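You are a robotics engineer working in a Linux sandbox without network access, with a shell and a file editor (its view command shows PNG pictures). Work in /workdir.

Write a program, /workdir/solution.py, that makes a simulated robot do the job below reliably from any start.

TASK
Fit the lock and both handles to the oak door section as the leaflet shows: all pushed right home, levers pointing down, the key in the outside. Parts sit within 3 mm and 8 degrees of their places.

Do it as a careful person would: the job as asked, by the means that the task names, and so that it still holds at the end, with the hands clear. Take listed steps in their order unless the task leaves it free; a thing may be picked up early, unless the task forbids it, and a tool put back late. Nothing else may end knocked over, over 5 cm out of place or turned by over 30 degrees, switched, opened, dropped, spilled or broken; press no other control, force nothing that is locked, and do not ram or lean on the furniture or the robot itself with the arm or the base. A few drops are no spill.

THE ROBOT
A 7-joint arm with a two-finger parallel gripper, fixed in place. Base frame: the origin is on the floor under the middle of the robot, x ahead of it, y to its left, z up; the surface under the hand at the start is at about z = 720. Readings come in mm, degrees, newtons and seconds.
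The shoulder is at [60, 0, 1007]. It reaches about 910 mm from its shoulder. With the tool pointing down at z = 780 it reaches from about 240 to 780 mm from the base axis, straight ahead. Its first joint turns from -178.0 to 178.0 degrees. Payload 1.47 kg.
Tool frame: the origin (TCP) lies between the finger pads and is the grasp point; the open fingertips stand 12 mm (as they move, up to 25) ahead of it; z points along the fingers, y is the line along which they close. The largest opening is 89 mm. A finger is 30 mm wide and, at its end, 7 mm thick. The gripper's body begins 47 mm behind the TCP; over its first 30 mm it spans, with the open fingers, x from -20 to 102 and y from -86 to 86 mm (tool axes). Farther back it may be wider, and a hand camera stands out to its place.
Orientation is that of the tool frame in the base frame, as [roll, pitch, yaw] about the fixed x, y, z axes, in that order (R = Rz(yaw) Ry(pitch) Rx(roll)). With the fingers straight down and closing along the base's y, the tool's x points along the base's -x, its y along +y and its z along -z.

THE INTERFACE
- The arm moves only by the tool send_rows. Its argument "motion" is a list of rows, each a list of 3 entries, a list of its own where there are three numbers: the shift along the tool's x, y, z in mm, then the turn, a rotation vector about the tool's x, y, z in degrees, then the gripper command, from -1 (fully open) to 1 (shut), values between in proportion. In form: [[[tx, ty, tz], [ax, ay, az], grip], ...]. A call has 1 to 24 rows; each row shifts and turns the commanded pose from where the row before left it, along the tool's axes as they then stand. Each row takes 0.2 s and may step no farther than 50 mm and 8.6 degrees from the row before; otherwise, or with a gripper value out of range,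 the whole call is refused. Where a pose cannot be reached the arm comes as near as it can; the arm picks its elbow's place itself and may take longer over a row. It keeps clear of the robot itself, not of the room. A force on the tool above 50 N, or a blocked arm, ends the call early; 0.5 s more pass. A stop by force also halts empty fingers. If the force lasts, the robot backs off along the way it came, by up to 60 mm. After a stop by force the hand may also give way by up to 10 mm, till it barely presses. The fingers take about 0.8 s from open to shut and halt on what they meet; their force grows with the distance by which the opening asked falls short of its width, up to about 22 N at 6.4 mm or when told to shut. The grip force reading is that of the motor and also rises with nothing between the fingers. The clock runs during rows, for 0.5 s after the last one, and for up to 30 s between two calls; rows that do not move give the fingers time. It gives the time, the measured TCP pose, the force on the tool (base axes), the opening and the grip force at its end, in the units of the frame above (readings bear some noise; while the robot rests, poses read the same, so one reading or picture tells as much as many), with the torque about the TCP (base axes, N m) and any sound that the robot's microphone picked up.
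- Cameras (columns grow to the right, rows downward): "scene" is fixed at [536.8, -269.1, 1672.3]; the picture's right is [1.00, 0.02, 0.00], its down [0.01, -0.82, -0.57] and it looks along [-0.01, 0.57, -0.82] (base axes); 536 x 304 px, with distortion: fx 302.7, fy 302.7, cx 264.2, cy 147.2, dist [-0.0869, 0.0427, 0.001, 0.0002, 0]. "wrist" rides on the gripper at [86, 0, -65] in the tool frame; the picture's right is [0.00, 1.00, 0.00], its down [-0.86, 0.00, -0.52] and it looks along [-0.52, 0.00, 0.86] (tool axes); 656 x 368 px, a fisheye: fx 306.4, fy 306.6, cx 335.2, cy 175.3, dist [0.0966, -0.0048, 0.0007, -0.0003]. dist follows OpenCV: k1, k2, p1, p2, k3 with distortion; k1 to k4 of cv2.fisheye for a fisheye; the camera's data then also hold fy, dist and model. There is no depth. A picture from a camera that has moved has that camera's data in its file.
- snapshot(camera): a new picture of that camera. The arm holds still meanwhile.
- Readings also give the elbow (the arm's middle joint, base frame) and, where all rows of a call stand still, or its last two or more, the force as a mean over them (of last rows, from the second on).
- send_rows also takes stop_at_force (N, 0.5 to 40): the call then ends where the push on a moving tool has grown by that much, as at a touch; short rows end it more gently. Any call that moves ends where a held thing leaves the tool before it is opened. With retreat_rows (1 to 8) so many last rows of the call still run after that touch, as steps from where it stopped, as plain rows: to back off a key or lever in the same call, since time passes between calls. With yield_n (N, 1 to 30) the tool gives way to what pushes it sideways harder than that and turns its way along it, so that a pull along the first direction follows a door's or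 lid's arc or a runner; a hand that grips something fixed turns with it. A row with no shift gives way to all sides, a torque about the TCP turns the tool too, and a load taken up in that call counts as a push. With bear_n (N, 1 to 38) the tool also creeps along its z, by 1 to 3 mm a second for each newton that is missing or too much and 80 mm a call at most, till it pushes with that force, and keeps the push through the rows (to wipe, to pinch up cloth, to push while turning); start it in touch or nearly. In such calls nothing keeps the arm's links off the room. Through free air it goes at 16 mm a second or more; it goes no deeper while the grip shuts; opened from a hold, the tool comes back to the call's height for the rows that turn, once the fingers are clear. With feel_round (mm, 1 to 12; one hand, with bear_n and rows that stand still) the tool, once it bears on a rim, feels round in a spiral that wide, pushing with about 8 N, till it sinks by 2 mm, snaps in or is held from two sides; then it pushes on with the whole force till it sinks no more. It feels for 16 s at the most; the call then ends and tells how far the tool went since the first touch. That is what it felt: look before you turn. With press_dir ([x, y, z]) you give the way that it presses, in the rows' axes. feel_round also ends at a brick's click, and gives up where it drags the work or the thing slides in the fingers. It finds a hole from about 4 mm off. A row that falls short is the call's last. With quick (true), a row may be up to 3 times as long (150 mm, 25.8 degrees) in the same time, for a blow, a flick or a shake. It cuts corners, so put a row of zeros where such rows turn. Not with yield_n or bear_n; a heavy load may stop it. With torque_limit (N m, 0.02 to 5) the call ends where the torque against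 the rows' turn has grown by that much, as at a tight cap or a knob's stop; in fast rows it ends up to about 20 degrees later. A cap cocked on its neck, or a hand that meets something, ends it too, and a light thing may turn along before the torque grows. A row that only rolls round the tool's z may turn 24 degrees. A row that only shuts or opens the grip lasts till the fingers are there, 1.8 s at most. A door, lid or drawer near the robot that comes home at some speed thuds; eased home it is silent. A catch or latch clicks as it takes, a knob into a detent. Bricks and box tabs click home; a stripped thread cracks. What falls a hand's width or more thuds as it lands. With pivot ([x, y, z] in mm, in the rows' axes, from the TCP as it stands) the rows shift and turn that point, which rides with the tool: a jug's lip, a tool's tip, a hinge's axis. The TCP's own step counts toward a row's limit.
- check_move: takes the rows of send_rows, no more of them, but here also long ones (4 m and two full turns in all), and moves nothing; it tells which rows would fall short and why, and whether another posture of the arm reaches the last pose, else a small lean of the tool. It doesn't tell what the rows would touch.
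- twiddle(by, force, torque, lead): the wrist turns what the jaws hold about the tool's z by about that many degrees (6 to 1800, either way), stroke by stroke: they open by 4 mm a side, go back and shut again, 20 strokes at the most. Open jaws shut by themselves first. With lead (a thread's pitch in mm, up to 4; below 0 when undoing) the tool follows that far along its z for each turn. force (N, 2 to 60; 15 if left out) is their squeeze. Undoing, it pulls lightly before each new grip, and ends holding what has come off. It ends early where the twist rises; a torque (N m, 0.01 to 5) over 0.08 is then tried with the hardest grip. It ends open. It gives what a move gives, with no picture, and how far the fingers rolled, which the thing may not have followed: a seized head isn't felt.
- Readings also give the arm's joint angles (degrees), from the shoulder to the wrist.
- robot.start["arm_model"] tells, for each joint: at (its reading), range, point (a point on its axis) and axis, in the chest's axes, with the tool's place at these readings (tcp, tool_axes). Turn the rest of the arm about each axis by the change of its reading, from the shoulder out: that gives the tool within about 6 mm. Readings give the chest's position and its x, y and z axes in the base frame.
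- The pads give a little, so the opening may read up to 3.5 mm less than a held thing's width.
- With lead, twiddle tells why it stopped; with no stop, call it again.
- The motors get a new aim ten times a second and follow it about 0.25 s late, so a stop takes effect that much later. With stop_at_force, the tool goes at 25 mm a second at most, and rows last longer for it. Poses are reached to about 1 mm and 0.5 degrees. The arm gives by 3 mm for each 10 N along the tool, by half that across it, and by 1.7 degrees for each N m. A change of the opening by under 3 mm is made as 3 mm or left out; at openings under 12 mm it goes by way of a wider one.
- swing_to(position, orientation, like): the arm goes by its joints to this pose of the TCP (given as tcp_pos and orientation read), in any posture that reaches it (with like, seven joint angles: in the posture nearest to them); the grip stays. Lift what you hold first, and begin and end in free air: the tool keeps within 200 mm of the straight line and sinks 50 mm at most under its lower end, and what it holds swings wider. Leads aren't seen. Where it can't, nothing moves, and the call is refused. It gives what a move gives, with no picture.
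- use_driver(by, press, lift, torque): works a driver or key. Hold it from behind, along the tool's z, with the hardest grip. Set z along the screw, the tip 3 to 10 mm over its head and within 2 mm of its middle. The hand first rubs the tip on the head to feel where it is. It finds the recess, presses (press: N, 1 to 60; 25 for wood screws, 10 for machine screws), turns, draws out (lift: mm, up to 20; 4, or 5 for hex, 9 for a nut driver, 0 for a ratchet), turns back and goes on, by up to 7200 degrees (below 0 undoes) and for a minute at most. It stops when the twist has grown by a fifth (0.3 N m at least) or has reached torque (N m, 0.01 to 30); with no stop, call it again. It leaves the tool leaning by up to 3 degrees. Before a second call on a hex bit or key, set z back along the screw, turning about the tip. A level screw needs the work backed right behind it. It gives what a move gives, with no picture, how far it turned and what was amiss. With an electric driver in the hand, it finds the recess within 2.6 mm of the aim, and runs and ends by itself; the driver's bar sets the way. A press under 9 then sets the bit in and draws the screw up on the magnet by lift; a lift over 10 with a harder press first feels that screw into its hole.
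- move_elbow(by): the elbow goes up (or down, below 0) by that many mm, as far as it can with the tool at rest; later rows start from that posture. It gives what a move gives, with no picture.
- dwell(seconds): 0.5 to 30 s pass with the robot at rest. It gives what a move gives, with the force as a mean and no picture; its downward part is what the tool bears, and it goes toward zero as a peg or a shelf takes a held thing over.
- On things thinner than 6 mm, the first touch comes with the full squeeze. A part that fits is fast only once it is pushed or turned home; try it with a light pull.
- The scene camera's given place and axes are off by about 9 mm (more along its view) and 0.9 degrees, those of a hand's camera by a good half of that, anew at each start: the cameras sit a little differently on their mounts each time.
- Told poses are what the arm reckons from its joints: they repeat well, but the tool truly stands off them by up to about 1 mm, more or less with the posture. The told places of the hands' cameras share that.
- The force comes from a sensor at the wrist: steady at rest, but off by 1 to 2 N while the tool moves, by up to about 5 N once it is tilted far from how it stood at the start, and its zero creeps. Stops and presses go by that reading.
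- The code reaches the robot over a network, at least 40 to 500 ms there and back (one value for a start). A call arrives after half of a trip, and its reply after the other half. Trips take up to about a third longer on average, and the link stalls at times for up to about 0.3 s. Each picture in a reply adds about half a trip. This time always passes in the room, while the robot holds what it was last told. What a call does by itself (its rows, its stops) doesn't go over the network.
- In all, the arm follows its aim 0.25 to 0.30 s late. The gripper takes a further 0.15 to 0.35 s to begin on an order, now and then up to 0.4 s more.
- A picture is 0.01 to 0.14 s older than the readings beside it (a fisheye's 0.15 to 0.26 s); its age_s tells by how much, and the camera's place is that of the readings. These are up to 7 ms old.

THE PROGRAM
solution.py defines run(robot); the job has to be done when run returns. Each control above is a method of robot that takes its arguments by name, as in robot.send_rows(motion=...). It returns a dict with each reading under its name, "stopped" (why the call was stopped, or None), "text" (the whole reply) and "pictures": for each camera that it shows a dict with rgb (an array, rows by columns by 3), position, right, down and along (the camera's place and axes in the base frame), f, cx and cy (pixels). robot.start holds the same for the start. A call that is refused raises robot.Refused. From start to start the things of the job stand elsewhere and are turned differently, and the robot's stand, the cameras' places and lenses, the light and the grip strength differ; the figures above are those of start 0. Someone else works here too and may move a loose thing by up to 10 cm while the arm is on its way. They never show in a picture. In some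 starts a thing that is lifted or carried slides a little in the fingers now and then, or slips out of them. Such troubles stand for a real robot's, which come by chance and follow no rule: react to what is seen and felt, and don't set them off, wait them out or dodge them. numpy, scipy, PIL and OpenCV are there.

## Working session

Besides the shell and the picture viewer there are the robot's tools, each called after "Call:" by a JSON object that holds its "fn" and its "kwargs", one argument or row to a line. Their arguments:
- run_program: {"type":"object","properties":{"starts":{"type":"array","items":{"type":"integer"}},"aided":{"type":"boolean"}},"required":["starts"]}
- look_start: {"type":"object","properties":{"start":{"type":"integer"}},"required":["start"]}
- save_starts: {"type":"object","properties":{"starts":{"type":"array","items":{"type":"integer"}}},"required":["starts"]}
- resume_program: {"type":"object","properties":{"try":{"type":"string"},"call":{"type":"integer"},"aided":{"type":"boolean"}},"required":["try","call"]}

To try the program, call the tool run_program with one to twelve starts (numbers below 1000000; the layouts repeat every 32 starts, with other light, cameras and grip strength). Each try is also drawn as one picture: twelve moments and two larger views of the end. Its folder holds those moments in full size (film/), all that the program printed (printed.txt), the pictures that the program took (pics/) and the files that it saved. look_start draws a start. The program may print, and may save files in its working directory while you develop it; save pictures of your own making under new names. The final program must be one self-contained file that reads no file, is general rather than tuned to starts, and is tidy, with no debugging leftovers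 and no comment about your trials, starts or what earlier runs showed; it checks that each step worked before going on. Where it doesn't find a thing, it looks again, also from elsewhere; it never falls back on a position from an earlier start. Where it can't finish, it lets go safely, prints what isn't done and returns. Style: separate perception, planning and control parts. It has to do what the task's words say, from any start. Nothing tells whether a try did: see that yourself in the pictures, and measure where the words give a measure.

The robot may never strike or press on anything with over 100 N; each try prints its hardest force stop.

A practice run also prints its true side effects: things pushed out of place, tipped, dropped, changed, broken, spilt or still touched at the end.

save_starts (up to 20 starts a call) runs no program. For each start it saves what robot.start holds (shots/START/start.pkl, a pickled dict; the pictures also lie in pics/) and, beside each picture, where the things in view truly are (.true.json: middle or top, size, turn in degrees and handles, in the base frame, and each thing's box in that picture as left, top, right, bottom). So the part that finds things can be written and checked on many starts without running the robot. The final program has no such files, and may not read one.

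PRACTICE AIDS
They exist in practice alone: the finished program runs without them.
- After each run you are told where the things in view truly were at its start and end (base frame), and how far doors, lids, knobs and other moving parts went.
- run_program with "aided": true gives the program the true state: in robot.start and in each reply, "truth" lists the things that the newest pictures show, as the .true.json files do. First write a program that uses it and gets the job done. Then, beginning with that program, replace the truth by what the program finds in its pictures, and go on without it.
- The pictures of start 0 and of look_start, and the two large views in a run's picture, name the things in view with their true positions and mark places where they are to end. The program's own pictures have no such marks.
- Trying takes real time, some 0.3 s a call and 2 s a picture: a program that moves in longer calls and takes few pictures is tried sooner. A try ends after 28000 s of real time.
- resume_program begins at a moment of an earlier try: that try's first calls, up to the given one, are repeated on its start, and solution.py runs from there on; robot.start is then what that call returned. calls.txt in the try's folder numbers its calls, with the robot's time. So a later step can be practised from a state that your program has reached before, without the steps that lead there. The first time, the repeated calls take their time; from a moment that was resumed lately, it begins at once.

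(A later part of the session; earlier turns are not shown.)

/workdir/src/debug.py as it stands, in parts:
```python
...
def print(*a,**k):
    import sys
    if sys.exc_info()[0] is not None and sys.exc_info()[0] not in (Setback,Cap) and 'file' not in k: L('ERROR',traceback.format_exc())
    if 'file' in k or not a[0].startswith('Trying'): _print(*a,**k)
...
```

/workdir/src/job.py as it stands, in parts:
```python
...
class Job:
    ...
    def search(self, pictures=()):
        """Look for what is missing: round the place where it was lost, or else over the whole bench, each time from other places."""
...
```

```bash
cd /workdir && for r in runs/04[5-9]_*; do echo "$r $(awk '/== key at/{f=1} f' $r/log.txt | grep -E 'aim|lead|inspect|push|press|SETB' | grep -v 'aim' | sed -E 's/ +/ /g; s/.*inspect.*(cylind0 [^ ]+ [^ ]+).*(key0 [^ ]+ [^ ]+).*/I \1 \2/' | head -5 | tr '\n' ' ' | cut -c1-260)"; done
```

```text
runs/045_start10 
runs/045_start11 
runs/045_start12 
runs/045_start13 
runs/045_start14 
runs/045_start15 
runs/045_start16 
runs/045_start17 
runs/045_start18 
runs/045_start19 
runs/045_start20 [1345] SETBACK the key slipped from the fingers [1360] inspect 4 keyhol0 0.55 -0.2(-0.5) lever0 0.54 -1.1(0.2) rose1 0.59 0.3(1.0) lock0 0.67 -0.2(0.7) cylind0 0.61 -1.2(-2.1) keyhol1 0.59 0.4(0.8) rose0 0.60 0.4(-0.6) lever1 0.52 -0.6(1.8) PROUD [] LOST [] 3s
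runs/045_start21 
runs/046_start22 
runs/046_start23 
runs/046_start24 
runs/046_start25 
runs/046_start26 
runs/046_start27 
runs/046_start28 
runs/046_start29 
runs/046_start30 
runs/046_start31 
runs/046_start44 
runs/046_start49 
runs/047_start13 
runs/047_start15 [1003] lead 0.0 -> 0.3 F [ 0.6 -0.3 -0.1] off [ 0.2 -0.8 -0.2] [1011] push key 10 [1019] press 10 moved [-0.8 8.8 1.1] left [ 0.4 -0.6 -0.2] I cylind0 0.64 1.1(0.9) key0 0.66 0.6(0.7) [1029] push keyhole plate 10 
runs/047_start22 [1215] lead 0.0 -> 0.1 F [-0.6 -0.6 -0.4] off [-0.4 -0.6 0.1] [1224] push key 10 [1231] press 10 moved [-0.5 7.6 -0.5] left [0.3 0.4 0.2] I cylind0 0.64 0.3(-0.7) key0 0.67 -0.5(-1.6) I cylind0 0.64 0.3(-0.7) key0 0.70 -0.5(-1.6) 
runs/047_start23 [999] lead 0.0 -> -0.3 F [-0.1 1.6 -0.2] off [-0. -0.6 0. ] [1007] push key 10 [1014] press 10 moved [-0.6 7.9 -0.1] left [0.4 0.3 0.3] I cylind0 0.63 0.1(0.2) key0 0.67 -0.2(-0.1) I cylind0 0.61 0.1(0.2) key0 0.67 -0.2(-0.1) 
runs/047_start24 [925] lead 0.0 -> -0.2 F [-0.7 -0.3 -0.6] off [-0.7 -0.7 0. ] [933] push key 10 [940] press 10 moved [-0.5 7.6 -0. ] left [ 0.2 0.4 -0.3] I cylind0 0.65 4.6(4.4) key0 0.73 0.1(-0.1) [950] push cylinder 10 
runs/047_start25 [840] lead 0.0 -> 0.1 F [ 0.3 -0.4 -0.9] off [ 0.1 0.8 -0. ] [846] push key 10 [853] press 10 moved [ 0.3 8. -0.1] left [-0.4 0.2 0.4] I cylind0 0.62 0.8(0.3) key0 0.66 0.1(0.0) I cylind0 0.61 0.7(0.3) key0 0.65 0.1(0.0) 
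runs/047_start26 
runs/047_start27 [900] lead 0.0 -> 0.3 F [-0.4 -0.4 -0.5] off [-0.7 1.7 -0.6] [908] push key 10 [915] press 10 moved [ 0.4 8.1 -0.1] left [-0.2 0.2 0.3] I cylind0 0.55 1.4(1.7) key0 0.62 0.5(1.5) I cylind0 0.58 1.5(1.7) key0 0.63 0.6(1.5) 
runs/047_start28 [847] lead 0.0 -> -0.1 F [-0.8 -1.1 0.4] off [-0. -0.2 -0.8] [853] push key 10 [860] press 10 moved [-0.1 7.7 0.5] left [-0.2 0.2 -0.1] I cylind0 0.61 0.2(-0.8) key0 0.64 -0.1(-0.3) I cylind0 0.60 0.2(-0.8) key0 0.65 -0.2(-0.3) 
runs/047_start29 
runs/047_start30 [888] lead 0.0 -> 0.2 F [ 0.1 -0.5 0.8] off [ 0.4 0. -0.5] [896] push key 10 [903] press 10 moved [0.9 7.6 0.1] left [-0.5 0.5 -0.2] I cylind0 0.58 0.1(-0.4) key0 0.61 -0.3(-0.6) I cylind0 0.56 0.1(-0.4) key0 0.62 -0.4(-0.6) 
runs/047_start31 
runs/048_start1 [791] lead 0.0 -> 0.5 F [-0.1 -0.6 0.2] off [ 0. -1.4 0.4] [799] push key 10 [806] press 10 moved [-0.1 8.2 0.4] left [0.1 0.3 0.3] I cylind0 0.60 -0.5(-0.1) key0 0.69 -0.7(-0.4) I cylind0 0.62 0.2(-0.1) key0 0.70 -0.7(-0.4) 
runs/048_start10 [1013] lead 0.0 -> 0.1 F [-0.4 0. 0.2] off [-0. -0.1 -0.5] [1021] push key 10 [1029] press 10 moved [-0.1 8.6 0.5] left [-0.3 -0.6 -0.2] [1039] inspect 4 keyhol0 0.52 -0.2(0.1) key0 0.66 0.5(1.1) keyhol1 0.60 -1.7(-1.9) lock0 0.71 -0.4(0.7) lever0 0.56 -0.9(0.
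runs/048_start11 [973] lead 0.0 -> 0.1 F [-0.3 0.3 0.1] off [-0.3 0.3 -0.6] [980] push key 10 [987] press 10 moved [ 0.1 7.1 -0. ] left [-0.1 0.6 0.1] I cylind0 0.59 0.6(-0.3) key0 0.64 -0.2(-0.5) I cylind0 0.61 0.7(-0.3) key0 0.64 -0.3(-0.5) 
runs/048_start13 [718] lead 0.0 -> -0.1 F [-0.4 -0.5 -0.5] off [-0.9 0.9 0.1] [726] push key 10 [733] press 10 moved [-0.3 7.9 -0. ] left [-0. -0.3 -0. ] I cylind0 0.66 0.5(2.6) key0 0.72 0.3(1.4) I cylind0 0.68 0.6(2.6) key0 0.71 0.3(1.4) 
runs/048_start2 [1109] lead 0.0 -> -0.3 F [-1.8 -1.6 0.8] off [-0.3 0. -0.4] [1117] push key 10 [1125] press 10 moved [-0.1 8.8 0.8] left [-0. -0.8 -0.3] I cylind0 0.67 1.4(1.1) key0 0.67 0.7(0.9) [1136] push keyhole plate 10 
runs/048_start26 [822] lead 0.0 -> 0.1 F [-0.1 -0.6 -0.7] off [ 0.1 0.6 -0.4] [830] push key 10 [837] press 10 moved [ 0.1 8.3 -0.4] left [0.4 0.1 0.3] I cylind0 0.56 0.6(0.4) key0 0.66 0.1(0.2) I cylind0 0.62 0.6(0.4) key0 0.68 0.1(0.2) 
runs/048_start29 
runs/048_start3 [1248] lead 0.0 -> -0.4 F [-0.4 -0.6 -0.4] off [-0.9 -0.4 0.4] [1255] push key 10 [1262] press 10 moved [0.1 7.6 0.5] left [-0.1 0.3 0.2] I cylind0 0.67 0.0(0.5) key0 0.71 -0.2(0.2) I cylind0 0.65 -0.0(0.5) key0 0.70 -0.3(0.2) 
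runs/048_start31 [1112] lead 0.0 -> 0.0 F [ 1.6 -0.9 -0.6] off [ 0.1 -0.3 -0.4] [1118] push key 10 [1126] press 10 moved [0.1 8.2 0.2] left [-0.2 -0.2 -0. ] [1139] inspect 4 lever1 0.53 -0.2(1.0) keyhol1 0.66 -0.8(-0.6) lever0 0.54 -1.4(0.3) keyhol0 0.54 -0.3(0.1) key0 0.68 0.
runs/048_start4 [835] lead 0.0 -> 0.3 F [-0. 0.1 -0. ] off [-0.4 0.2 -0.6] [842] push key 10 [849] press 10 moved [ 0.1 8.4 -0. ] left [-0.6 0.1 -0.2] I cylind0 0.61 0.6(-0.1) key0 0.65 0.3(-0.3) I cylind0 0.60 0.6(-0.1) key0 0.66 0.3(-0.3) 
runs/048_start5 
runs/048_start6 [798] lead 0.0 -> -0.1 F [ 0.2 0.6 -0. ] off [-0. 0.6 -0.5] [806] push key 10 [813] press 10 moved [0.7 7.9 0.2] left [-1. 0. -0.9] I cylind0 0.58 0.5(-0.3) key0 0.66 -0.1(-0.5) I cylind0 0.62 0.5(-0.3) key0 0.65 -0.2(-0.5) 
runs/049_start0 [833] lead 0.0 -> 0.4 F [ 0.2 -0.5 -2.5] off [-0.7 1.3 -0.2] [839] push key 10 [846] press 10 moved [ 0.1 8.6 -0.1] left [-0.1 -0.1 -0.1] I cylind0 0.62 0.9(1.2) key0 0.64 0.3(0.3) I cylind0 0.61 1.0(1.2) key0 0.64 0.4(0.3) 
runs/049_start12 [794] lead 0.0 -> 0.0 F [ 0.3 0.4 -3.5] off [ 0.3 -0.6 1.4] [800] push key 10 [808] press 10 moved [0.1 8.7 0.2] left [-0.1 -0.7 0.3] I cylind0 0.52 11.4(11.3) key0 0.61 0.8(0.5) [818] push cylinder 10 
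runs/049_start14 [771] lead 0.0 -> 0.6 F [-1.3 1. 0.7] off [-0.4 1.1 -0.4] [779] push key 10 [786] press 10 moved [ 0.3 7.9 -0.1] left [-0.3 0.5 0.3] I cylind0 0.64 0.7(1.2) key0 0.64 0.2(-0.1) I cylind0 0.62 0.7(1.2) key0 0.64 0.2(-0.1) 
runs/049_start16 [771] lead 0.0 -> 0.3 F [ 0.1 -0. -0.2] off [-0.3 0.9 -0.3] [779] push key 10 [787] press 10 moved [0.3 8.4 0.2] left [ 0.1 -0.6 -0.1] I cylind0 0.59 1.2(0.1) key0 0.63 0.7(-0.1) I cylind0 0.57 1.3(0.1) key0 0.64 0.7(-0.1) 
runs/049_start17 [1006] lead 0.0 -> 0.3 F [-0.1 0.3 -1.3] off [ 0.2 1.1 -0.2] [1013] push key 10 [1020] press 10 moved [-0.5 7.7 0.5] left [ 0.2 0.3 -0.1] I cylind0 0.65 1.1(1.5) key0 0.66 -0.0(0.6) I cylind0 0.67 1.2(1.5) key0 0.68 -0.0(0.6) 
runs/049_start18 [824] lead 0.0 -> -0.2 F [-0. 0.2 -0.5] off [-0.4 0.3 0.1] [832] push key 10 [839] press 10 moved [0.2 7.4 0.1] left [-0. 0.4 -0.1] I cylind0 0.66 0.3(0.4) key0 0.67 -0.3(0.2) I cylind0 0.65 0.1(0.4) key0 0.67 -0.3(0.2) 
runs/049_start19 [890] lead 0.0 -> -0.4 F [ 0. 0.1 -0.2] off [-0.3 0.8 -0.7] [898] push key 10 [905] press 10 moved [ 0.4 7.4 -0. ] left [-0.1 0.6 -0.1] I cylind0 0.57 1.1(0.2) key0 0.60 0.3(-0.0) [916] push lever 10 
runs/049_start20 [929] lead 30.4 -> 29.3 F [-0.3 0.6 -0.3] off [-0.1 -0.9 -0.2] [933] lead 0.0 -> 0.0 F [ 0. 0.6 -2.4] off [-0.1 -0.7 -0.2] [941] push key 10 [948] press 10 moved [0.9 7.9 0.3] left [-0.6 0.5 -0.3] I cylind0 0.64 3.6(2.2) key0 0.68 -0.0(-0.9) 
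runs/049_start21 [1212] lead 0.0 -> -0.2 F [ 0.5 1. -1. ] off [ 0.1 -0.6 -0.1] [1220] push key 10 [1227] press 10 moved [0.3 7.9 0.1] left [-0.1 0.3 0.1] I cylind0 0.62 0.5(-0.2) key0 0.62 0.1(-0.4) I cylind0 0.57 0.5(-0.2) key0 0.63 0.1(-0.4) 
runs/049_start27 [781] lead 0.0 -> 0.3 F [ 0. 0.3 -1.5] off [-0.3 -0.7 -0.1] [788] push key 10 [795] press 10 moved [-0.1 7.9 0.9] left [-0.1 0.4 -0.4] I cylind0 0.60 -0.0(0.1) key0 0.65 -0.8(-0.1) I cylind0 0.60 0.1(0.1) key0 0.65 -0.9(-0.1) 
runs/049_start29 [1277] lead 0.0 -> -0.0 F [-0.5 -0.4 0.1] off [-1. -1.3 -0.3] [1285] push key 10 [1292] press 10 moved [0.4 8.3 0.3] left [-0. -0.1 0.2] I cylind0 0.58 8.6(8.4) key0 0.64 0.5(0.4) [1302] push cylinder 10 
runs/049_start5 [993] lead 0.0 -> -0.2 F [-0.4 0.1 -0.7] off [ 0.3 0.2 -0.1] [1001] push key 10 [1008] press 10 moved [-0.2 7.9 0.1] left [0.1 0.3 0.2] I cylind0 0.68 0.8(0.8) key0 0.71 -0.1(0.6) I cylind0 0.61 0.8(0.8) key0 0.70 -0.0(0.6) 
```

```bash
cd /workdir && for r in 049_start29 047_start24 049_start20 048_start10; do echo "## $r"; awk '/== key at/{f=1} f' runs/$r/log.txt | grep -E 'aim|lead|inspect|push|press|SETB|held|touch|anchor' | sed -E 's/ +/ /g; s/(lock|lever|rose|spindl)[01] [^ ]+ [^ ]+ //g' | cut -c1-200; done; echo; awk '/== key at/{f=1} f' runs/049_start12/log.txt | head -32 | cut -c1-200
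```

```text
## 049_start29
[1253] held 0.50 w25.4 [-0.2 0. -0.1 0.1 -0. 0. ] err [ 0.1 0.5 -0.5] 
[1255] held 0.50 w25.4 [-0. 0.5 -0.4 -0.5 -0. 0. ] err [ 0.1 1.2 -0.2] 
[1257] held 0.51 w25.0 [ 0. 0.1 -0.1 -0. -0. 0. ] err [ 0. 0.6 -0.3] 
[1268] touch 0.6 3.70 
[1272] held 0.50 w25.0 [-0. 0. -0.1 -0. -0. -0. ] err [-0.7 0.7 -0.9] 
[1272] anchor [-0.3 -1.4 -0. ]
[1272] aim [-1. -1.3 -0.3] [ 0.2 -0.2 -0.1]
[1274] held 0.46 w25.0 [ 0. 0. -0. 0. -0. -0.] err [-0.1 1. -0.9] 
[1274] anchor [-0.3 -1.3 0. ]
[1274] aim [-1. -1.3 -0.3] [ 0.2 -0.2 -0.1]
[1277] lead 0.0 -> -0.0 F [-0.5 -0.4 0.1] off [-1. -1.3 -0.3]
[1281] touch 1.5 1.20 
[1285] push key 10
[1292] press 10 moved [0.4 8.3 0.3] left [-0. -0.1 0.2]
[1302] inspect 4 keyhol1 0.56 -9.8(-9.7) cylind0 0.58 8.6(8.4) keyhol0 0.47 -0.3(0.1) key0 0.64 0.5(0.4) PROUD ['keyhole plate', 'cylinder'] LOST [] 3s
[1302] push cylinder 10
[1308] press 10 moved [ -0.1 -16.8 -0.3] left [-0.3 0.1 0. ]
[1318] inspect 4 keyhol1 0.50 -0.1(-0.5) cylind0 0.51 -0.5(-0.1) keyhol0 0.35 -13.0(-7.7) key0 0.59 -8.8(-8.0) PROUD ['keyhole plate', 'key'] LOST [] 3s
[1318] push keyhole plate 10
[1329] press 10 moved [-0.4 20.2 0.2] left [ 0.2 3.3 -0.3]
[1331] push key 10
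[1338] press 10 moved [-0.1 16.7 -0. ] left [-0.2 -0.2 -0.1]
[1348] inspect 4 keyhol1 0.54 -0.7(-1.2) cylind0 0.59 0.3(0.7) keyhol0 0.47 -0.3(0.1) key0 0.62 0.1(0.4) PROUD [] LOST [] 3s
[1356] inspect 4 keyhol1 0.54 -1.1(-1.2) cylind0 0.60 0.4(0.7) keyhol0 0.46 -0.2(0.1) key0 0.61 0.1(0.4) PROUD [] LOST [] 3s
## 047_start24
[903] held 0.48 w24.8 [-0.1 0.1 -0.2 -0.1 -0. 0. ] err [-0.4 0.3 0. ] 
[905] held 0.54 w24.8 [-0.1 0.1 -0.2 -0.1 0. -0. ] err [-0. 0.4 0.2] 
[907] held 0.55 w24.8 [-0. 0.1 -0.1 -0. 0. 0. ] err [-0.1 0.9 -0.2] 
[916] touch 0.6 3.00 
[920] held 0.52 w24.8 [-0. 0. -0. 0. -0. -0.] err [-0.6 0.2 0.1] 
[920] anchor [-0.3 -0.4 -0. ]
[920] aim [-0.6 -0.8 0. ] [ 0.3 -0.2 0.1]
[922] held 0.49 w24.8 [-0. -0. 0. 0. 0. 0.] err [-0.4 0.8 -0.1] 
[922] anchor [-0.4 -0.5 0. ]
[922] aim [-0.7 -0.7 0. ] [ 0.2 -0.1 -0. ]
[925] lead 0.0 -> -0.2 F [-0.7 -0.3 -0.6] off [-0.7 -0.7 0. ]
[929] touch 1.5 0.90 
[933] push key 10
[940] press 10 moved [-0.5 7.6 -0. ] left [ 0.2 0.4 -0.3]
[950] inspect 4 keyhol0 0.58 -0.4(-0.4) cylind0 0.65 4.6(4.4) key0 0.73 0.1(-0.1) keyhol1 0.69 -4.7(-5.0) PROUD ['cylinder', 'keyhole plate'] LOST [] 5s
[950] push cylinder 10
[956] press 10 moved [ -0. -12. 0.6] left [-0.1 -0.4 0.3]
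[966] inspect 4 keyhol0 0.68 -4.8(-4.7) key0 0.73 -4.4(-4.3) keyhol1 0.64 -0.5(-0.7) PROUD ['keyhole plate', 'key'] LOST [] 4s
[966] push keyhole plate 10
[978] press 10 moved [-0.2 12.7 0.3] left [0.6 2.8 0.4]
[980] push key 10
[987] press 10 moved [ 0. 12.2 0.3] left [-0.2 0.2 -0.4]
[997] inspect 4 keyhol0 0.58 -0.1(-0.4) cylind0 0.66 0.2(0.2) key0 0.71 -0.5(-0.8) keyhol1 0.62 -0.5(-0.7) PROUD [] LOST [] 5s
[1005] inspect 4 keyhol0 0.57 -0.2(-0.4) cylind0 0.64 0.2(0.2) key0 0.71 -0.6(-0.8) keyhol1 0.63 -0.4(-0.7) PROUD [] LOST [] 5s
## 049_start20
[911] held 0.44 w25.0 [-0.3 0.2 -0.1 0. -0. 0. ] err [-0. 0.9 -0.1] 
[913] held 0.47 w25.0 [-0.1 0.2 -0.1 -0.1 -0. -0.1] err [-0.1 1.3 0.1] 
[915] held 0.52 w25.0 [-0.1 0. -0. -0.1 -0. -0.1] err [-0.8 1.2 -0.2] 
[924] touch 0.6 3.10 
[928] held 0.44 w25.0 [-0. 0. -0. -0. -0. -0.] err [-0.7 1. -0.1] 
[928] anchor [ 0.1 -0.8 -0. ]
[928] aim [-0.1 -0.9 -0.2] [ 0.2 -0.1 -0. ]
[929] lead 30.4 -> 29.3 F [-0.3 0.6 -0.3] off [-0.1 -0.9 -0.2]
[930] held 0.47 w25.0 [-0. -0.1 0.1 -0. 0. -0. ] err [-0.7 2.4 0.1] 
[930] anchor [ 0.2 -0.8 0. ]
[930] aim [-0.1 -0.7 -0.2] [ 0.1 -0. -0.1]
[933] lead 0.0 -> 0.0 F [ 0. 0.6 -2.4] off [-0.1 -0.7 -0.2]
[937] touch 1.5 1.30 
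[941] push key 10
[948] press 10 moved [0.9 7.9 0.3] left [-0.6 0.5 -0.3]
[958] inspect 4 keyhol0 0.47 -0.3(-1.2) cylind0 0.64 3.6(2.2) key0 0.68 -0.0(-0.9) keyhol1 0.59 -4.4(-3.4) PROUD ['cylinder', 'keyhole plate'] LOST [] 2s
[958] push cylinder 10
[964] press 10 moved [ -0.5 -11.5 -0.2] left [ 0. -0. 0.]
[974] inspect 4 keyhol0 0.58 -3.7(-4.1) key0 0.68 -3.5(-3.7) keyhol1 0.53 -0.7(-0.6) PROUD ['keyhole plate', 'key'] LOST [] 2s
[974] push keyhole plate 10
[984] press 10 moved [-0.1 11.6 0.3] left [0.1 3. 0. ]
[986] push key 10
[993] press 10 moved [-0.5 11.1 0.8] left [ 0.4 0.2 -0.5]
[1003] inspect 4 keyhol0 0.50 -0.1(-0.5) cylind0 0.63 0.2(-0.7) key0 0.66 -0.2(-0.9) keyhol1 0.54 -0.8(-0.6) PROUD [] LOST [] 3s
[1011] inspect 4 keyhol0 0.52 -0.2(-0.5) cylind0 0.63 0.4(-0.7) key0 0.67 -0.2(-0.9) keyhol1 0.54 -0.9(-0.6) PROUD [] LOST [] 2s
## 048_start10
[990] held 0.51 w24.8 [-0.4 0.1 -0.2 -0.1 -0. -0. ] err [-0.9 1.2 -0.2] 
[992] held 0.56 w24.8 [-0.1 0.4 -0.3 -0.3 -0. -0. ] err [-1.1 1.4 -0. ] 
[994] held 0.55 w24.8 [-0. 0.1 -0.1 -0.1 -0. 0. ] err [-1.1 1.1 -0.4] 
[1004] touch 0.6 4.30 
[1008] held 0.51 w24.8 [ 0. 0.1 -0.1 0.1 -0. -0. ] err [-1.2 1.5 -1.1] 
[1008] anchor [ 0.2 -0.6 0. ]
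[1008] aim [ 0.1 -0.2 -0.9] [ 0.2 -0.1 -0.1]
[1010] held 0.46 w24.8 [ 0.4 -0.6 0.5 -0.2 0. 0.5] err [-0.4 1.1 -0.7] 
[1010] anchor [ 0.2 -0.5 -0. ]
[1010] aim [-0. -0.1 -0.5] [ 0.1 -0. -0.1]
[1013] lead 0.0 -> 0.1 F [-0.4 0. 0.2] off [-0. -0.1 -0.5]
[1017] touch 1.5 1.00 
[1021] push key 10
[1029] press 10 moved [-0.1 8.6 0.5] left [-0.3 -0.6 -0.2]
[1039] inspect 4 keyhol0 0.52 -0.2(0.1) key0 0.66 0.5(1.1) keyhol1 0.60 -1.7(-1.9) cylind0 0.61 1.1(0.6) PROUD ['keyhole plate'] LOST [] 4s
[1039] push keyhole plate 10
[1049] press 10 moved [ -0.1 -10. 1. ] left [ 0.7 -2.6 -0.6]
[1059] inspect 4 keyhol0 0.53 -0.2(0.1) key0 0.65 0.6(1.1) keyhol1 0.53 -0.4(0.2) cylind0 0.56 1.0(0.6) PROUD [] LOST [] 4s
[1068] inspect 4 keyhol0 0.50 -0.1(0.1) key0 0.65 0.6(1.1) keyhol1 0.54 -0.4(0.2) cylind0 0.59 1.0(0.6) PROUD [] LOST [] 4s

[757] == key at [ -61. -322.   27.] clock 1367 cpu 156 wall 2170
[766]  review 3 cylind 0.58 d0.5/0 key 0.72 d0.4/1 0s
[766]  plan HOME0 c0.6 take 0/-51 0.2 leave 0/-82 0.4 sh0 1s
[770]  confirm True [-0.1 -0.1 -0.1  0.1  0.  -0.2] err [-0.4  0.2  0.3]
[772]  confirm True [ 0.4  0.5 -0.1 -0.   0.   0.1] err [-0.5  0.8  0.2]
[774]  confirm True [-0.2 -0.2 -0.2  0.  -0.   0. ] err [-0.5  0.6  0. ]
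[777]  held 0.43 w24.8 [-0.2  0.2 -0.2 -0.2 -0.   0.1] err [-1.2  1.  -0.1]  
[779]  held 0.48 w24.8 [-0.1  0.3 -0.2 -0.3 -0.   0.1] err [-1.3  1.8 -0.3]  
[779]  picked F [-0.6  0.4 -0.1]
[779]  carry HOME0 c0.1 take - leave 0/-82 0.1 sh0
[781]  held 0.52 w24.8 [-0.   0.1 -0.1 -0.1 -0.   0. ] err [-1.1  1.2 -1.1]  
[785]   touch 0.6 1.70 
[789]  held 0.45 w24.8 [ 0.  -0.1  0.   0.1 -0.  -0. ] err [-1.   0.8 -0. ]  
[789]   reg [-0.3  0.2 -0.1]
[789]   anchor [ 0.1 -0.6 -0. ]
[789]   aim [ 0.3 -0.7  1.3] [0.2 0.1 0.1]
[791]  held 0.44 w24.8 [-0.  -0.1  0.1  0.1  0.  -0. ] err [-1.1  1.6  0. ]  
[791]   reg [-0.2  0.  -0.1]
[791]   anchor [ 0.2 -0.7 -0. ]
[791]   aim [ 0.3 -0.6  1.4] [0.2 0.1 0.1]
[794]   lead 0.0 -> 0.0 F [ 0.3  0.4 -3.5] off [ 0.3 -0.6  1.4]
[796]   touch 1.5 0.10 
[800]  push key 10
[804]   reg [-0.1  0.2 -0.2]
[808]   press 10 moved [0.1 8.7 0.2] left [-0.1 -0.7  0.3]
[818]   reg [-1.1  1.1 -0.3]
[818]   reg [-0.3  1.1 -0.3]
[818]   reg [-0.2  0.7 -0.2]
[818]   reg [ 0.1 -0.1 -0.1]
[818]  inspect 4 keyhol0 0.21 -11.0(0.2) cylind0 0.52 11.4(11.3) key0 0.61 0.8(0.5) keyhol1 0.60 -12.3(-11.9) lock0 0.63 0.1(0.3) lever1 0.51 -0.7(0.9) lever0 0.56 -1.4(-0.2) rose0 0.59 0.8(0.3) rose1
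[818]  push cylinder 10
[820]   reg [ 0.2  0.8 -0.5]
```

```bash
cd /workdir && W=200 ./lg 049_start29 370 760 | cut -c1-200 | grep -v 'clearing NONE' | head -120
```

```text
[378]  picked F [ 0.1  0.2 -0.5]
[378]  carry HOME1 c1.0 take - leave 0/93 1.0 sh1
[384] SETBACK the rose slipped from the fingers
[384] == search ['rose'] ['rose']
[391]  review 3 cylind 0.65 d0.6/0 key 0.74 d1.3/0 lever 0.47 d0.6/2 1s
[391]  found rose 0.55 [-135. -273.   33.] up[-0.9  0.   0.4] e1 12s
[391] == rose at [-135. -273.   33.] clock 774 cpu 142 wall 1470
[397]  review 3 cylind 0.63 d0.7/0 key 0.72 d1.4/1 lever 0.41 d0.4/0 rose 0.47 d1.0/1 2s
[397]  plan st[ -69. -122.   25.] c9.3 take 38/-39 0.1 leave 30/41 0.0 sh0 7s
[411]  picked F [ 1.   0.7 -0.1]
[411]  carry st[ -69. -122.   25.] c0.4 take - leave 30/40 0.0 sh0
[414]   aim [ 0.  0. -0.] [ 0.  0. -0.]
[416]   aim [ 0.  0. -0.] [0. 0. 0.]
[418]   lead -6.0 -> -2.3 F [-0.4 -0.2  0.9] off [ 0. -0.  0.]
[422] == rose at [153. 187.  33.] clock 856 cpu 152 wall 1574
[431]  review 3 lock b 0.65 d0.5/0 rose 0.48 d0.4/0 1s
[431]  plan HOME1 c2.3 take 15/-177 0.1 leave 15/92 1.8 sh4 2s
[433]  route None 0s q [  58.4   33.6    2.4   88.4  -14.9   52.9 -111.4]
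[433] SETBACK there is no free way
[433] == rose at [ -70. -120.   25.] clock 884 cpu 156 wall 1604
[441]  review 3 cylind 0.67 d0.5/0 lever 0.44 d0.3/0 rose 0.39 d0.8/2 2s
[441]   tumbled rose 9 0.39 e1 5s
[441]  plan HOME1 c1.3 take 2/-50 0.0 leave 0/93 0.9 sh1 3s
[453]  picked F [ 0.4 -0.2 -0.4]
[453]  carry HOME1 c1.0 take - leave 0/93 1.0 sh1
[464]   touch 0.6 2.40 
[472]   touch 0.6 3.20 
[476]   aim [-0.2 -0.   0.5] [0.1 1.5 0. ]
[478]   aim [-0.3 -0.1  0.5] [ 0.1  1.6 -0. ]
[481]   lead 1.0 -> 1.1 F [ 1.4  1.  -2.6] off [-0.3 -0.1  0.5]
[483]   touch 1.5 0.10 
[487]  push rose 10
[494]   slide stop 6.7 short F [0.5 1.2 0.3]
[495]   press 10 moved [ 0.3 -9.6  0. ] left [ 0.3 -3.4 -0.3]
[501]  inspect 2 keyhol1 0.56 0.3(-0.5) cylind0 0.58 -1.2(-1.5) spindl0 0.46 -0.3(-0.8) lock0 0.62 0.0(0.1) rose1 0.63 0.2(0.2) PROUD [] LOST [] 1s
[501] == rose at [153. 187.  34.] clock 1024 cpu 170 wall 1765
[507]  review 3 lock b 0.62 d0.6/0 rose 0.47 d0.5/1 1s
[507]   tumbled rose 11 0.47 e0 5s
[507]  plan HOME0 c2.4 take 15/-177 0.1 leave 15/-78 1.8 sh4 1s
[520]  picked F [-0.3  0.1 -0.3]
[520]  carry HOME0 c1.8 take - leave 15/-78 1.7 sh3
[526]   touch 0.6 0.20 
[535]   touch 0.6 2.10 
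[539]   aim [-0.3 -0.   0.9] [0.2 2.7 0. ]
[541] SETBACK the rose has moved far in the fingers
[542]  parking st[ -69. -122.   25.] c0.5 take - leave 31/-48 0.0 sh0 0s
[544]   aim [ 0. -0.  0.] [0. 0. 0.]
[546]   aim [ 0. -0.  0.] [0. 0. 0.]
[548]   lead -6.0 -> 1.4 F [0.8 0.1 1.1] off [ 0. -0.  0.]
[561]  inspect 4 keyhol1 0.57 0.3(-0.5) cylind0 0.57 -1.4(-1.5) spindl0 0.52 -0.2(-0.8) keyhol0 0.49 -0.1(0.1) lock0 0.63 -0.2(0.1) rose1 0.61 0.1(0.2) PROUD [] LOST [] 2s
[561] == rose at [ -70. -120.   26.] clock 1145 cpu 183 wall 1905
[569]  review 3 cylind 0.68 d0.3/0 lever 0.46 d0.5/0 rose 0.11 d17.7/179 GONE 3s
[569] == search ['rose'] ['rose']
[584]  review 10 cylind 0.67 d0.2/0 leafle 0.73 d2.2/1 key 0.72 d1.1/1 lever 0.45 d0.2/0 2s
[584]  found rose 0.66 [ -61. -151.   11.] up[-0.  1.  0.] e1 16s
[584]  inspect 4 keyhol1 0.57 0.4(-0.5) cylind0 0.57 -1.4(-1.5) spindl0 0.52 -0.3(-0.8) keyhol0 0.51 0.4(0.1) lock0 0.61 -0.2(0.1) rose1 0.61 0.1(0.2) PROUD [] LOST [] 2s
[584] SETBACK something is not where it was
[584] == rose at [ -61. -151.   11.] clock 1196 cpu 207 wall 1969
[592]  review 3 cylind 0.63 d0.4/0 rose 0.58 d0.5/1 1s
[592]  plan NONE 0s
[592]  nudge rose [ -61. -150.   11.]
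[598]  nudged [ -55. -125.   11.] 3s
[598] SETBACK the fingers had no room at the rose
[598] == rose at [ -55. -125.   11.] clock 1254 cpu 211 wall 2015
[604]  review 3 cylind 0.68 d0.6/0 lever 0.48 d0.2/0 rose 0.61 d2.8/1 2s
[604]  plan st[ -70. -120.   10.] c18.5 take 0/-62 1.2 leave 0/-32 1.1 sh0 14s
[618]  picked F [ 0.1 -0.3 -0.2]
[618]  carry st[ -70. -120.   10.] c1.2 take - leave 0/-32 1.2 sh0
[620]   aim [ 0. -0.  0.] [-0.  0.  0.]
[622]   aim [0. 0. 0.] [-0.  0.  0.]
[624]   lead -6.0 -> -0.2 F [-0.4 -0.3  0.7] off [0. 0. 0.]
[628] == rose at [ -70. -120.   11.] clock 1326 cpu 230 wall 2109
[634]  review 3 cylind 0.66 d0.5/0 lever 0.43 d0.5/0 rose 0.63 d0.8/0 2s
[634]  plan NONE 0s
[634]  nudge rose [ -71. -120.   11.]
[641]  nudged [ -43. -122.   11.] 1s
[641] SETBACK the fingers had no room at the rose
[641] == rose at [ -43. -122.   11.] clock 1365 cpu 236 wall 2148
[647]  review 3 lever 0.46 d0.3/0 rose 0.00 d0.4/0 GONE 2s
[647] == search ['rose'] ['rose']
[662]  review 10 cylind 0.64 d0.1/0 leafle 0.74 d0.8/0 key 0.70 d1.0/0 lever 0.43 d0.1/0 2s
[662]  found rose 0.62 [  26. -104.   11.] up[0. 1. 0.] e0 15s
[662]  inspect 4 keyhol1 0.59 0.4(-0.5) cylind0 0.58 -1.4(-1.5) spindl0 0.51 -0.2(-0.8) keyhol0 0.51 -0.3(0.1) lock0 0.62 -0.2(0.1) rose1 0.60 0.1(0.2) PROUD [] LOST [] 2s
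[662] SETBACK something is not where it was
[662] == rose at [  26. -104.   11.] clock 1403 cpu 258 wall 2213
[669]  review 3 rose 0.58 d0.3/2 1s
[669]  plan NONE 0s
[669]  nudge rose [  25. -104.   11.]
[673]   slide stop 3.0 short F [-0.1 -0.4  1.3]
[674]   press 4 moved [  0.4  -0.  -15.8] left [-0.6 -0.  -1.6]
[676]  nudged [  11. -125.   11.] 2s
[676] SETBACK the fingers had no room at the rose
[676] == rose at [  11. -125.   11.] clock 1460 cpu 261 wall 2270
[682]  review 3 rose 0.61 d1.4/1 1s
[682]  plan NONE 0s
[682]  nudge rose [  10. -125.   11.]
[685]   slide stop 2.2 short F [ 0.1 -0.3  0.6]
[686]   press 4 moved [  0.6  -0.2 -15.3] left [-0.4  0.1 -2.2]
[688]  nudged [ -15. -123.   11.] 2s
[688] SETBACK the fingers had no room at the rose
[688] == rose at [ -15. -123.   11.] clock 1497 cpu 266 wall 2311
[694]  review 3 lever 0.49 d0.2/0 rose 0.62 d2.1/4 2s
[694]  plan st[ -70. -120.   10.] c18.3 take 16/-97 1.2 leave 15/-29 1.1 sh0 6s
[708]  picked F [ 0.6 -0.4 -0.4]
[708]  carry st[ -70. -120.   10.] c1.2 take - leave 15/-29 1.1 sh0
[710]   aim [-0.  0. -0.] [-0.  0.  0.]
[712]   aim [-0.  0.  0.] [0. 0. 0.]
[714]   lead -6.0 -> -0.1 F [ 0.4 -0.4  0.6] off [-0.  0.  0.]
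[718] == rose at [ -70. -120.   11.] clock 1565 cpu 279 wall 2394
[724]  review 3 cylind 0.67 d0.4/0 lever 0.46 d0.4/0 rose 0.62 d7.3/0 3s
[724]  plan NONE 0s
[724]  nudge rose [ -65. -126.   11.]
[731]  nudged [ -93. -124.   11.] 1s
[731] SETBACK the fingers had no room at the rose
[731] == rose at [ -93. -124.   11.] clock 1604 cpu 285 wall 2437
[737]  review 3 cylind 0.68 d0.6/0 lever 0.45 d0.7/0 rose 0.64 d4.4/1 3s
[737]  plan st[-118.  370.   24.] c11.8 take 36/20 1.2 leave 54/-27 1.0 sh0 6s
[751]  picked F [ 0.3  0.  -1.2]
[751]  carry st[-118.  370.   24.] c3.2 take - leave 54/-25 1.0 sh0
[755]   aim [-0. -0. -0.] [-0.  0.  0.]
```

```bash
cd /workdir && python3 - <<'E'
import glob,re,collections,numpy as np
d=collections.defaultdict(list)
for f in sorted(glob.glob('runs/04[7-9]_*/log.txt')):
    kind=None
    for l in open(f):
        if '== ' in l: kind=l.split('== ')[1].split(' at')[0]
        m=re.search(r'touch 0.6 (\S+)',l)
        if m: d[kind].append((float(m[1]) if m[1]!='None' else 9, f[5:-8]+l.split()[0]))
for k,v in d.items():
    v.sort(); a=np.array([x[0] for x in v]); print(k,len(v),'median',np.median(a),'pct',np.percentile(a,[5,25,75,95]),'low',v[:5],'high',v[-3:])
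E
grep -n "" runs/049_start12/calls.txt | sed -n 780,786p; ls runs/049_start12
```

```text
cylinder 35 median 3.1 pct [2.37 2.7  3.4  3.89] low [(2.3, '048_start10[202]'), (2.3, '048_start13[122]'), (2.4, '048_start1[126]'), (2.4, '049_start17[130]'), (2.5, '049_start21[181]')] high [(3.8, '049_start16[142]'), (4.1, '047_start28[131]'), (4.3, '047_start27[126]')]
spindle 35 median 2.9 pct [2.21 2.65 3.4  4.13] low [(1.5, '047_start22[516]'), (2.0, '049_start18[186]'), (2.3, '048_start26[218]'), (2.4, '047_start23[240]'), (2.4, '049_start27[192]')] high [(4.1, '047_start27[189]'), (4.2, '049_start16[204]'), (4.3, '048_start5[187]')]
keyhole plate 74 median 3.05 pct [2.265 2.7   3.4   4.2  ] low [(0.3, '048_start5[403]'), (1.3, '048_start5[378]'), (2.2, '049_start27[254]'), (2.2, '049_start27[321]'), (2.3, '049_start16[396]')] high [(4.5, '048_start5[616]'), (4.7, '048_start5[651]'), (6.9, '048_start5[676]')]
rose 154 median 2.5 pct [0.8   1.9   3.1   4.435] low [(0.0, '048_start10[351]'), (0.1, '048_start29[911]'), (0.2, '048_start29[935]'), (0.2, '048_start29[959]'), (0.2, '049_start29[526]')] high [(9, '048_start29[605]'), (9, '048_start29[766]'), (9, '048_start29[783]')]
lever 77 median 2.8 pct [0.1  2.4  3.1  3.66] low [(0.0, '047_start29[1181]'), (0.0, '049_start29[1176]'), (0.1, '047_start29[1192]'), (0.1, '048_start2[700]'), (0.1, '048_start2[751]')] high [(4.0, '047_start24[845]'), (4.1, '047_start27[721]'), (4.2, '048_start6[711]')]
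key 31 median 3.3 pct [2.1  2.9  3.75 4.15] low [(1.7, '049_start12[785]'), (2.1, '048_start13[709]'), (2.1, '048_start3[1239]'), (2.3, '047_start25[831]'), (2.4, '049_start18[815]')] high [(4.1, '049_start21[1203]'), (4.2, '049_start19[881]'), (4.3, '048_start10[1004]')]
780:780 1413.1 s send_rows
781:781 1413.2 s snapshot
782:782 1415.6 s send_rows
783:783 1416.5 s send_rows
784:784 1417.3 s send_rows
785:785 1418.2 s send_rows
786:786 1419.5 s send_rows
calls.txt
dev.pkl
film
film.png
log.txt
pics
printed.txt
solution.py
```

```bash
cd /workdir && W=200 ./lg 049_start29 755 1260 | cut -c1-170 | grep -v 'clearing NONE' | grep -E '==|SETB|plan|nudge|found|route|carry|parking' | head -70; cat t68.py t67.py
```

```text
[763] == rose at [-120.  370.   24.] clock 1679 cpu 298 wall 2526
[774]  plan HOME0 c2.3 take 15/-25 0.0 leave 27/-72 1.2 sh2 2s
[790]  carry HOME0 c1.8 take - leave 27/-72 1.5 sh3
[796] SETBACK the rose slipped from the fingers
[796] == search ['rose'] ['rose']
[803]  found rose 0.70 [-56. 304.  21.] up[ 0.  1. -0.] e1 7s
[803] == rose at [-56. 304.  21.] clock 1768 cpu 316 wall 2619
[809]  plan st[ -71. -119.   25.] c9.9 take 36/150 1.0 leave 54/160 1.0 sh0 2s
[823]  carry st[ -71. -119.   25.] c2.5 take - leave 54/160 1.1 sh0
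[834] == rose at [ -70. -120.   25.] clock 1843 cpu 320 wall 2696
[841]  plan HOME0 c1.9 take 4/159 0.6 leave 0/-79 0.9 sh1 1s
[855]  carry HOME0 c1.0 take - leave 0/-79 1.0 sh0
[930] == lever at [-180. -109.    9.] clock 2014 cpu 327 wall 2883
[938]  plan st[-34. 187. 123.] c10.9 take 10/3 1.5 leave 80/62 0.0 sh0 2s
[959]  carry st[-34. 187. 123.] c3.2 take - leave 80/62 0.0 sh0
[973] == lever at [-120.  213.    9.] clock 2118 cpu 332 wall 2973
[981]  plan st[-129. -179.  123.] c7.2 take 38/146 1.1 leave 52/-154 0.0 sh0 1s
[1004]  carry st[-129. -179.  123.] c1.3 take - leave 52/-155 0.0 sh0
[1012] SETBACK the lever slipped from the fingers
[1012] == search ['lever'] ['lever']
[1027]  found lever 0.57 [  -6. -331.   16.] up[ 1.  -0.1  0.1] e3 key 0.73 [-114. -354.   10.] up[0. 0. 1.] e5 14s
[1027] == lever at [  -6. -331.   16.] clock 2243 cpu 357 wall 3087
[1034]  plan st[-138. -183.  123.] c8.2 take 38/137 1.3 leave 52/-140 0.3 sh0 1s
[1053]  carry st[-138. -183.  123.] c1.3 take - leave 52/-140 0.0 sh0
[1071] == lever at [-138. -212.   72.] clock 2364 cpu 362 wall 3177
[1080]  plan HOME0 c0.0 take 0/-49 0.0 leave 0/-75 0.0 sh0 1s
[1093]  carry HOME0 c0.0 take - leave 1/-75 0.0 sh0
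[1150] == lever at [-28. 215.  71.] clock 2500 cpu 368 wall 3335
[1157]  plan HOME1 c0.0 take 0/60 0.0 leave 2/89 0.0 sh0 1s
[1170]  carry HOME1 c0.0 take - leave 2/89 0.0 sh0
[1233] == key at [-114. -354.   10.] clock 2652 cpu 376 wall 3536
[1242]  plan HOME0 c1.7 take 0/-62 0.8 leave 0/-76 0.7 sh0 0s
[1255]  carry HOME0 c0.7 take - leave 0/-76 0.7 sh0
from ov import *
import collections
def why(run,c,name,k=3):
    D=load_run(run); c=min(k for k in D['states'] if k>=int(c)); sc,pl,st=scene_at(D,c)
    part=[p for p in sc.items if p.kind.name.startswith(name) and p.home is None and p.kind in PARTS][0]
    return sc,pl,part
if __name__=='__main__':
  for a in sys.argv[1:]:
    sc,pl,part=why(*a.split(':'))
    grips=pl.grips(part); costs=pl.grip_costs(part,grips); obs=pl.obstacles(part); lifts=pl.lifts(part,obs)
    print(a,'centre',part.centre.round(),'x axis',part.T[:3,0].round(2),'radial',unit(part.centre[:2]-(60,0)).round(2),len(grips),np.isfinite(costs).sum(),'lifts',lifts)
    for k in np.argsort(costs)[:np.isfinite(costs).sum()]:
        g=grips[k]; tool=part.T@g.tool; q,ok=pl.postures([tool]); q2,ok2=pl.kinematics.inverse(tool[None])
        if ok2[0]:
            gaps={o.kind.name if hasattr(o,'kind') else 'wall':round(Thing(hand_shape(round(g.width)),tool).clearance(o,9),1) for o in obs}
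            print(f' c{costs[k]:.1f} w{g.width} pt{g.contact.point} steep{steepness(tool):.0f} ease{ok[0]} q{q[0].round()} arm{pl.arm_gap(q,obs,9):.0f}',{a:b for a,b in gaps.items() if b<4},'stance',pl.stance(tool,part,g.width,(g.width+16,g.width+9),obs) is not None,'take',pl.taking(part,g,lifts,obs) is not None)
from ov import *
for a in sys.argv[1:]:
    run,c,name=a.split(':'); D=load_run(run); c=min(k for k in D['states'] if k>=int(c)); sc,pl,st=scene_at(D,c)
    s=[s for s in D['shots'] if s['call']>c][3]['state']
    for i,(kk,T,su,h) in zip(sc.items,s['items']):
        if ALLK[kk] is i.kind: i.T=T
    part=[p for p in sc.items if p.kind.name.startswith(name) and p.home is None and p.kind in PARTS][0]
    t=time.process_time(); m=pl.next_move(part)
    print(a,'up',part.T[2,:3],'z',round(part.centre[2]-sc.height),None if m is None else (round(m.cost,1),m.site.home),f'{time.process_time()-t:.0f}s')
    if m is None:
        W=pl.ways_out(part); print("  clearing",pl.clearing(part) is not None,"ways",len(W),sum(pl.clearing(part,w) is not None for w in W),"nudges",[[n[1].round() for n in itertools.islice(pl.nudges(part,W,o),2)] for o in (0,1)],f"{time.process_time()-t:.0f}s")
```

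```bash
cd /workdir && W=200 ./lg 049_start21 630 880 | cut -c1-170 | head -90; W=200 ./lg 049_start19 155 225 | cut -c1-170
```

```text
[645]  picked F [ 0.6  0.1 -1. ]
[645]  plan NONE 0s
[645]  carry NONE
[646]  parking NONE 0s
[665]  inspect 4 keyhol1 0.51 -0.6(-0.8) cylind0 0.57 -0.3(-1.2) keyhol0 0.57 -0.2(54.8) lock0 0.63 0.1(0.3) rose0 0.65 0.5(-0.5) spindl0 0.51 0.2(-0.2) rose1 0.59 0.2(-0
[665] == lever at [-90. 148.  14.] clock 1159 cpu 172 wall 1982
[672]  review 3 lock b 0.65 d0.8/0 lever 0.45 d0.6/1 1s
[672]  plan st[-188.  215.  124.] c10.0 take 4/98 0.3 leave 90/33 0.2 sh0 2s
[676]  review 2 lock b 0.65 d1.5/0 0s
[689]  picked F [ 0.6  0.  -1.1]
[689]  carry st[-188.  216.  122.] c6.6 take - leave 90/-5 0.2 sh0
[694]   aim [ 0.3 -0.6 -0. ] [-0.1  0.1 -0.1]
[696]   aim [ 0.2 -0.7  0.1] [-0.2  0.2  0.1]
[698]   lead 51.0 -> 57.4 F [1.  0.1 0.9] off [ 0.2 -0.7  0.1]
[702]   lead 47.7 -> 57.1 F [ 0.6 -0.3  0.5] off [-0.6  0.7  0.1]
[706]   lead 47.6 -> 57.4 F [ 0.5 -0.1  0.6] off [ 1.  -2.1  0.1]
[710]   lead 47.6 -> 56.8 F [ 0.6 -0.2  0.5] off [-1.4  2.1  0.1]
[714]   lead 47.3 -> 57.2 F [ 0.6 -0.1  0.5] off [ 1.8 -3.6  0.1]
[718]   lead 47.2 -> 57.2 F [ 0.6 -0.1  0.8] off [-1.6 -0.7  0.1]
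[722]   lead 48.3 -> 57.2 F [ 0.4 -0.2  0.6] off [ 2.  -0.7  0.1]
[726]   lead 48.1 -> 57.1 F [0.6 0.  0.8] off [-0.7 -2.3  0.1]
[730]   lead 46.8 -> 56.9 F [0.5 0.  0.6] off [1.1 0.9 0.1]
[735]   aim [ 0.4 -0.9  0. ] [-0.1  0.1  0. ]
[737]   aim [ 0.3 -1.  -0.1] [-0.2  0.1  0.1]
[739]   lead 51.0 -> 57.5 F [ 0.6 -0.3  0.7] off [ 0.3 -1.  -0.1]
[743]   lead 47.7 -> 57.2 F [ 0.7 -0.1  0.9] off [-0.5  0.4 -0.1]
[747]   lead 47.4 -> 57.5 F [ 0.5 -0.3  0.9] off [ 1.1 -2.4 -0.1]
[751]   lead 47.8 -> 57.3 F [ 0.6 -0.2  0.5] off [-1.3  1.9 -0.1]
[755]   lead 48.0 -> 57.5 F [ 0.6 -0.1  0.6] off [ 2.  -3.9 -0.1]
[759]   lead 47.8 -> 57.1 F [ 0.3 -0.1  0.7] off [-1.5 -1.  -0.1]
[763]   lead 47.3 -> 57.8 F [ 0.5 -0.1  0.5] off [ 2.2 -1.  -0.1]
[767]   lead 48.2 -> 57.7 F [ 0.6 -0.2  0.8] off [-0.6 -2.6 -0.1]
[770]   lead 60.1 -> 59.3 F [ 0.6 -0.  -0.9] off [ 1.3  0.6 -0.1]
[771]   lead 48.1 -> 57.3 F [ 0.6 -0.1  0.6] off [ 1.3  0.6 -0.1]
[774] SETBACK the lever does not go in
[775]  parking st[-180.  206.  122.] c7.6 take - leave 92/89 0.6 sh0 0s
[777]   aim [ 0.3 -1.1  0.4] [-0.1  0.1 -0.1]
[779]   aim [ 0.3 -0.7  0.1] [-0.1  0.1  0. ]
[781]   lead 51.0 -> 57.1 F [ 0.4 -0.2  0.6] off [ 0.3 -0.7  0.1]
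[785]   lead 47.1 -> 57.2 F [ 0.5 -0.1  0.7] off [-0.8  0.4  0.1]
[789]   lead 47.9 -> 57.5 F [ 0.6 -0.1  0.4] off [ 1.5 -1.9  0.1]
[793]   lead 48.6 -> 57.2 F [ 0.7 -0.3  0.7] off [-2.   1.6  0.1]
[797]   lead 47.1 -> 57.7 F [0.6 0.1 0.4] off [ 2.7 -3.1  0.1]
[801]   lead 48.0 -> 57.4 F [0.6 0.  0.7] off [-1.4 -1.2  0.1]
[805]   lead 47.3 -> 57.3 F [0.8 0.1 0.6] off [ 2.1 -0.3  0.1]
[809]   lead 47.2 -> 57.3 F [0.6 0.  0.9] off [-0.2 -2.5  0.1]
[813]   lead 48.0 -> 57.6 F [0.5 0.2 0.5] off [0.8 1.  0.1]
[818]   aim [ 0.4 -0.9  0.2] [-0.1  0.1 -0.1]
[820]   aim [ 0.3 -0.6  0. ] [-0.1  0.1  0. ]
[822]   lead 51.0 -> 57.1 F [0.7 0.1 0.6] off [ 0.3 -0.6  0. ]
[826]   lead 48.2 -> 57.2 F [0.8 0.1 0.5] off [-0.8  0.6  0. ]
[830]   lead 47.5 -> 57.3 F [0.6 0.1 0.7] off [ 1.4 -1.7  0. ]
[834]   lead 47.5 -> 57.1 F [1.  0.3 0.5] off [-2.   1.8  0. ]
[838]   lead 47.7 -> 57.8 F [0.9 0.1 0.6] off [ 2.6 -2.9  0. ]
[842]   lead 48.2 -> 57.5 F [1.  0.4 0.3] off [-1.4 -1.   0. ]
[846]   lead 47.2 -> 57.3 F [0.8 0.2 0.6] off [ 2.1 -0.1  0. ]
[850]   lead 47.6 -> 57.7 F [0.7 0.  0.7] off [-0.2 -2.3  0. ]
[854]   lead 47.9 -> 57.5 F [0.7 0.  0.7] off [0.8 1.2 0. ]
[863] SETBACK the lever slipped from the fingers
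[863] == search ['lever'] ['lever']
[868]  review 2 lock b 0.66 d2.5/0 0s
[868]   tumbled lever 74 0.32 e106 18s
[868]  found  23s
[868] == search [] ['lever']
[158]  inspect 2 cylind0 0.35 0.9(0.2) lock0 0.59 -0.1(1.5) PROUD [] LOST [] 0s
[158] == spindle at [  83. -354.   27.] clock 278 cpu 101 wall 792
[166]  review 3 cylind 0.58 d1.2/0 keyhol 0.56 d2.0/3 spindl 0.53 d1.1/9 1s
[166]  plan NONE 0s
[166]  clearing CLEAR c4.6 take 36/-69 1.0 0s
[180]  picked F [-0.1 -0.4  0.1]
[181]  parking NONE 0s
[200]  inspect 4 cylind0 0.45 0.9(0.2) lock0 0.61 -0.2(1.5) PROUD [] LOST [] 1s
[200] SETBACK the fingers had no room at the spindle
[200] == spindle at [ -51. -140.   11.] clock 366 cpu 104 wall 883
[209]  review 3 keyhol 0.55 d1.6/0 spindl 0.47 d6.4/16 lever 0.41 d1.7/2 rose 0.42 d5.2/20 2s
[209]   tumbled spindle 6 0.47 e1 1s
[209]  plan HOME0 c3.1 take 0/-123 1.1 leave 0/-81 1.7 sh39 0s
[222]  picked F [-0.1  0.3 -0.9]
[222]  carry HOME0 c1.7 take - leave 0/-80 1.7 sh40
```

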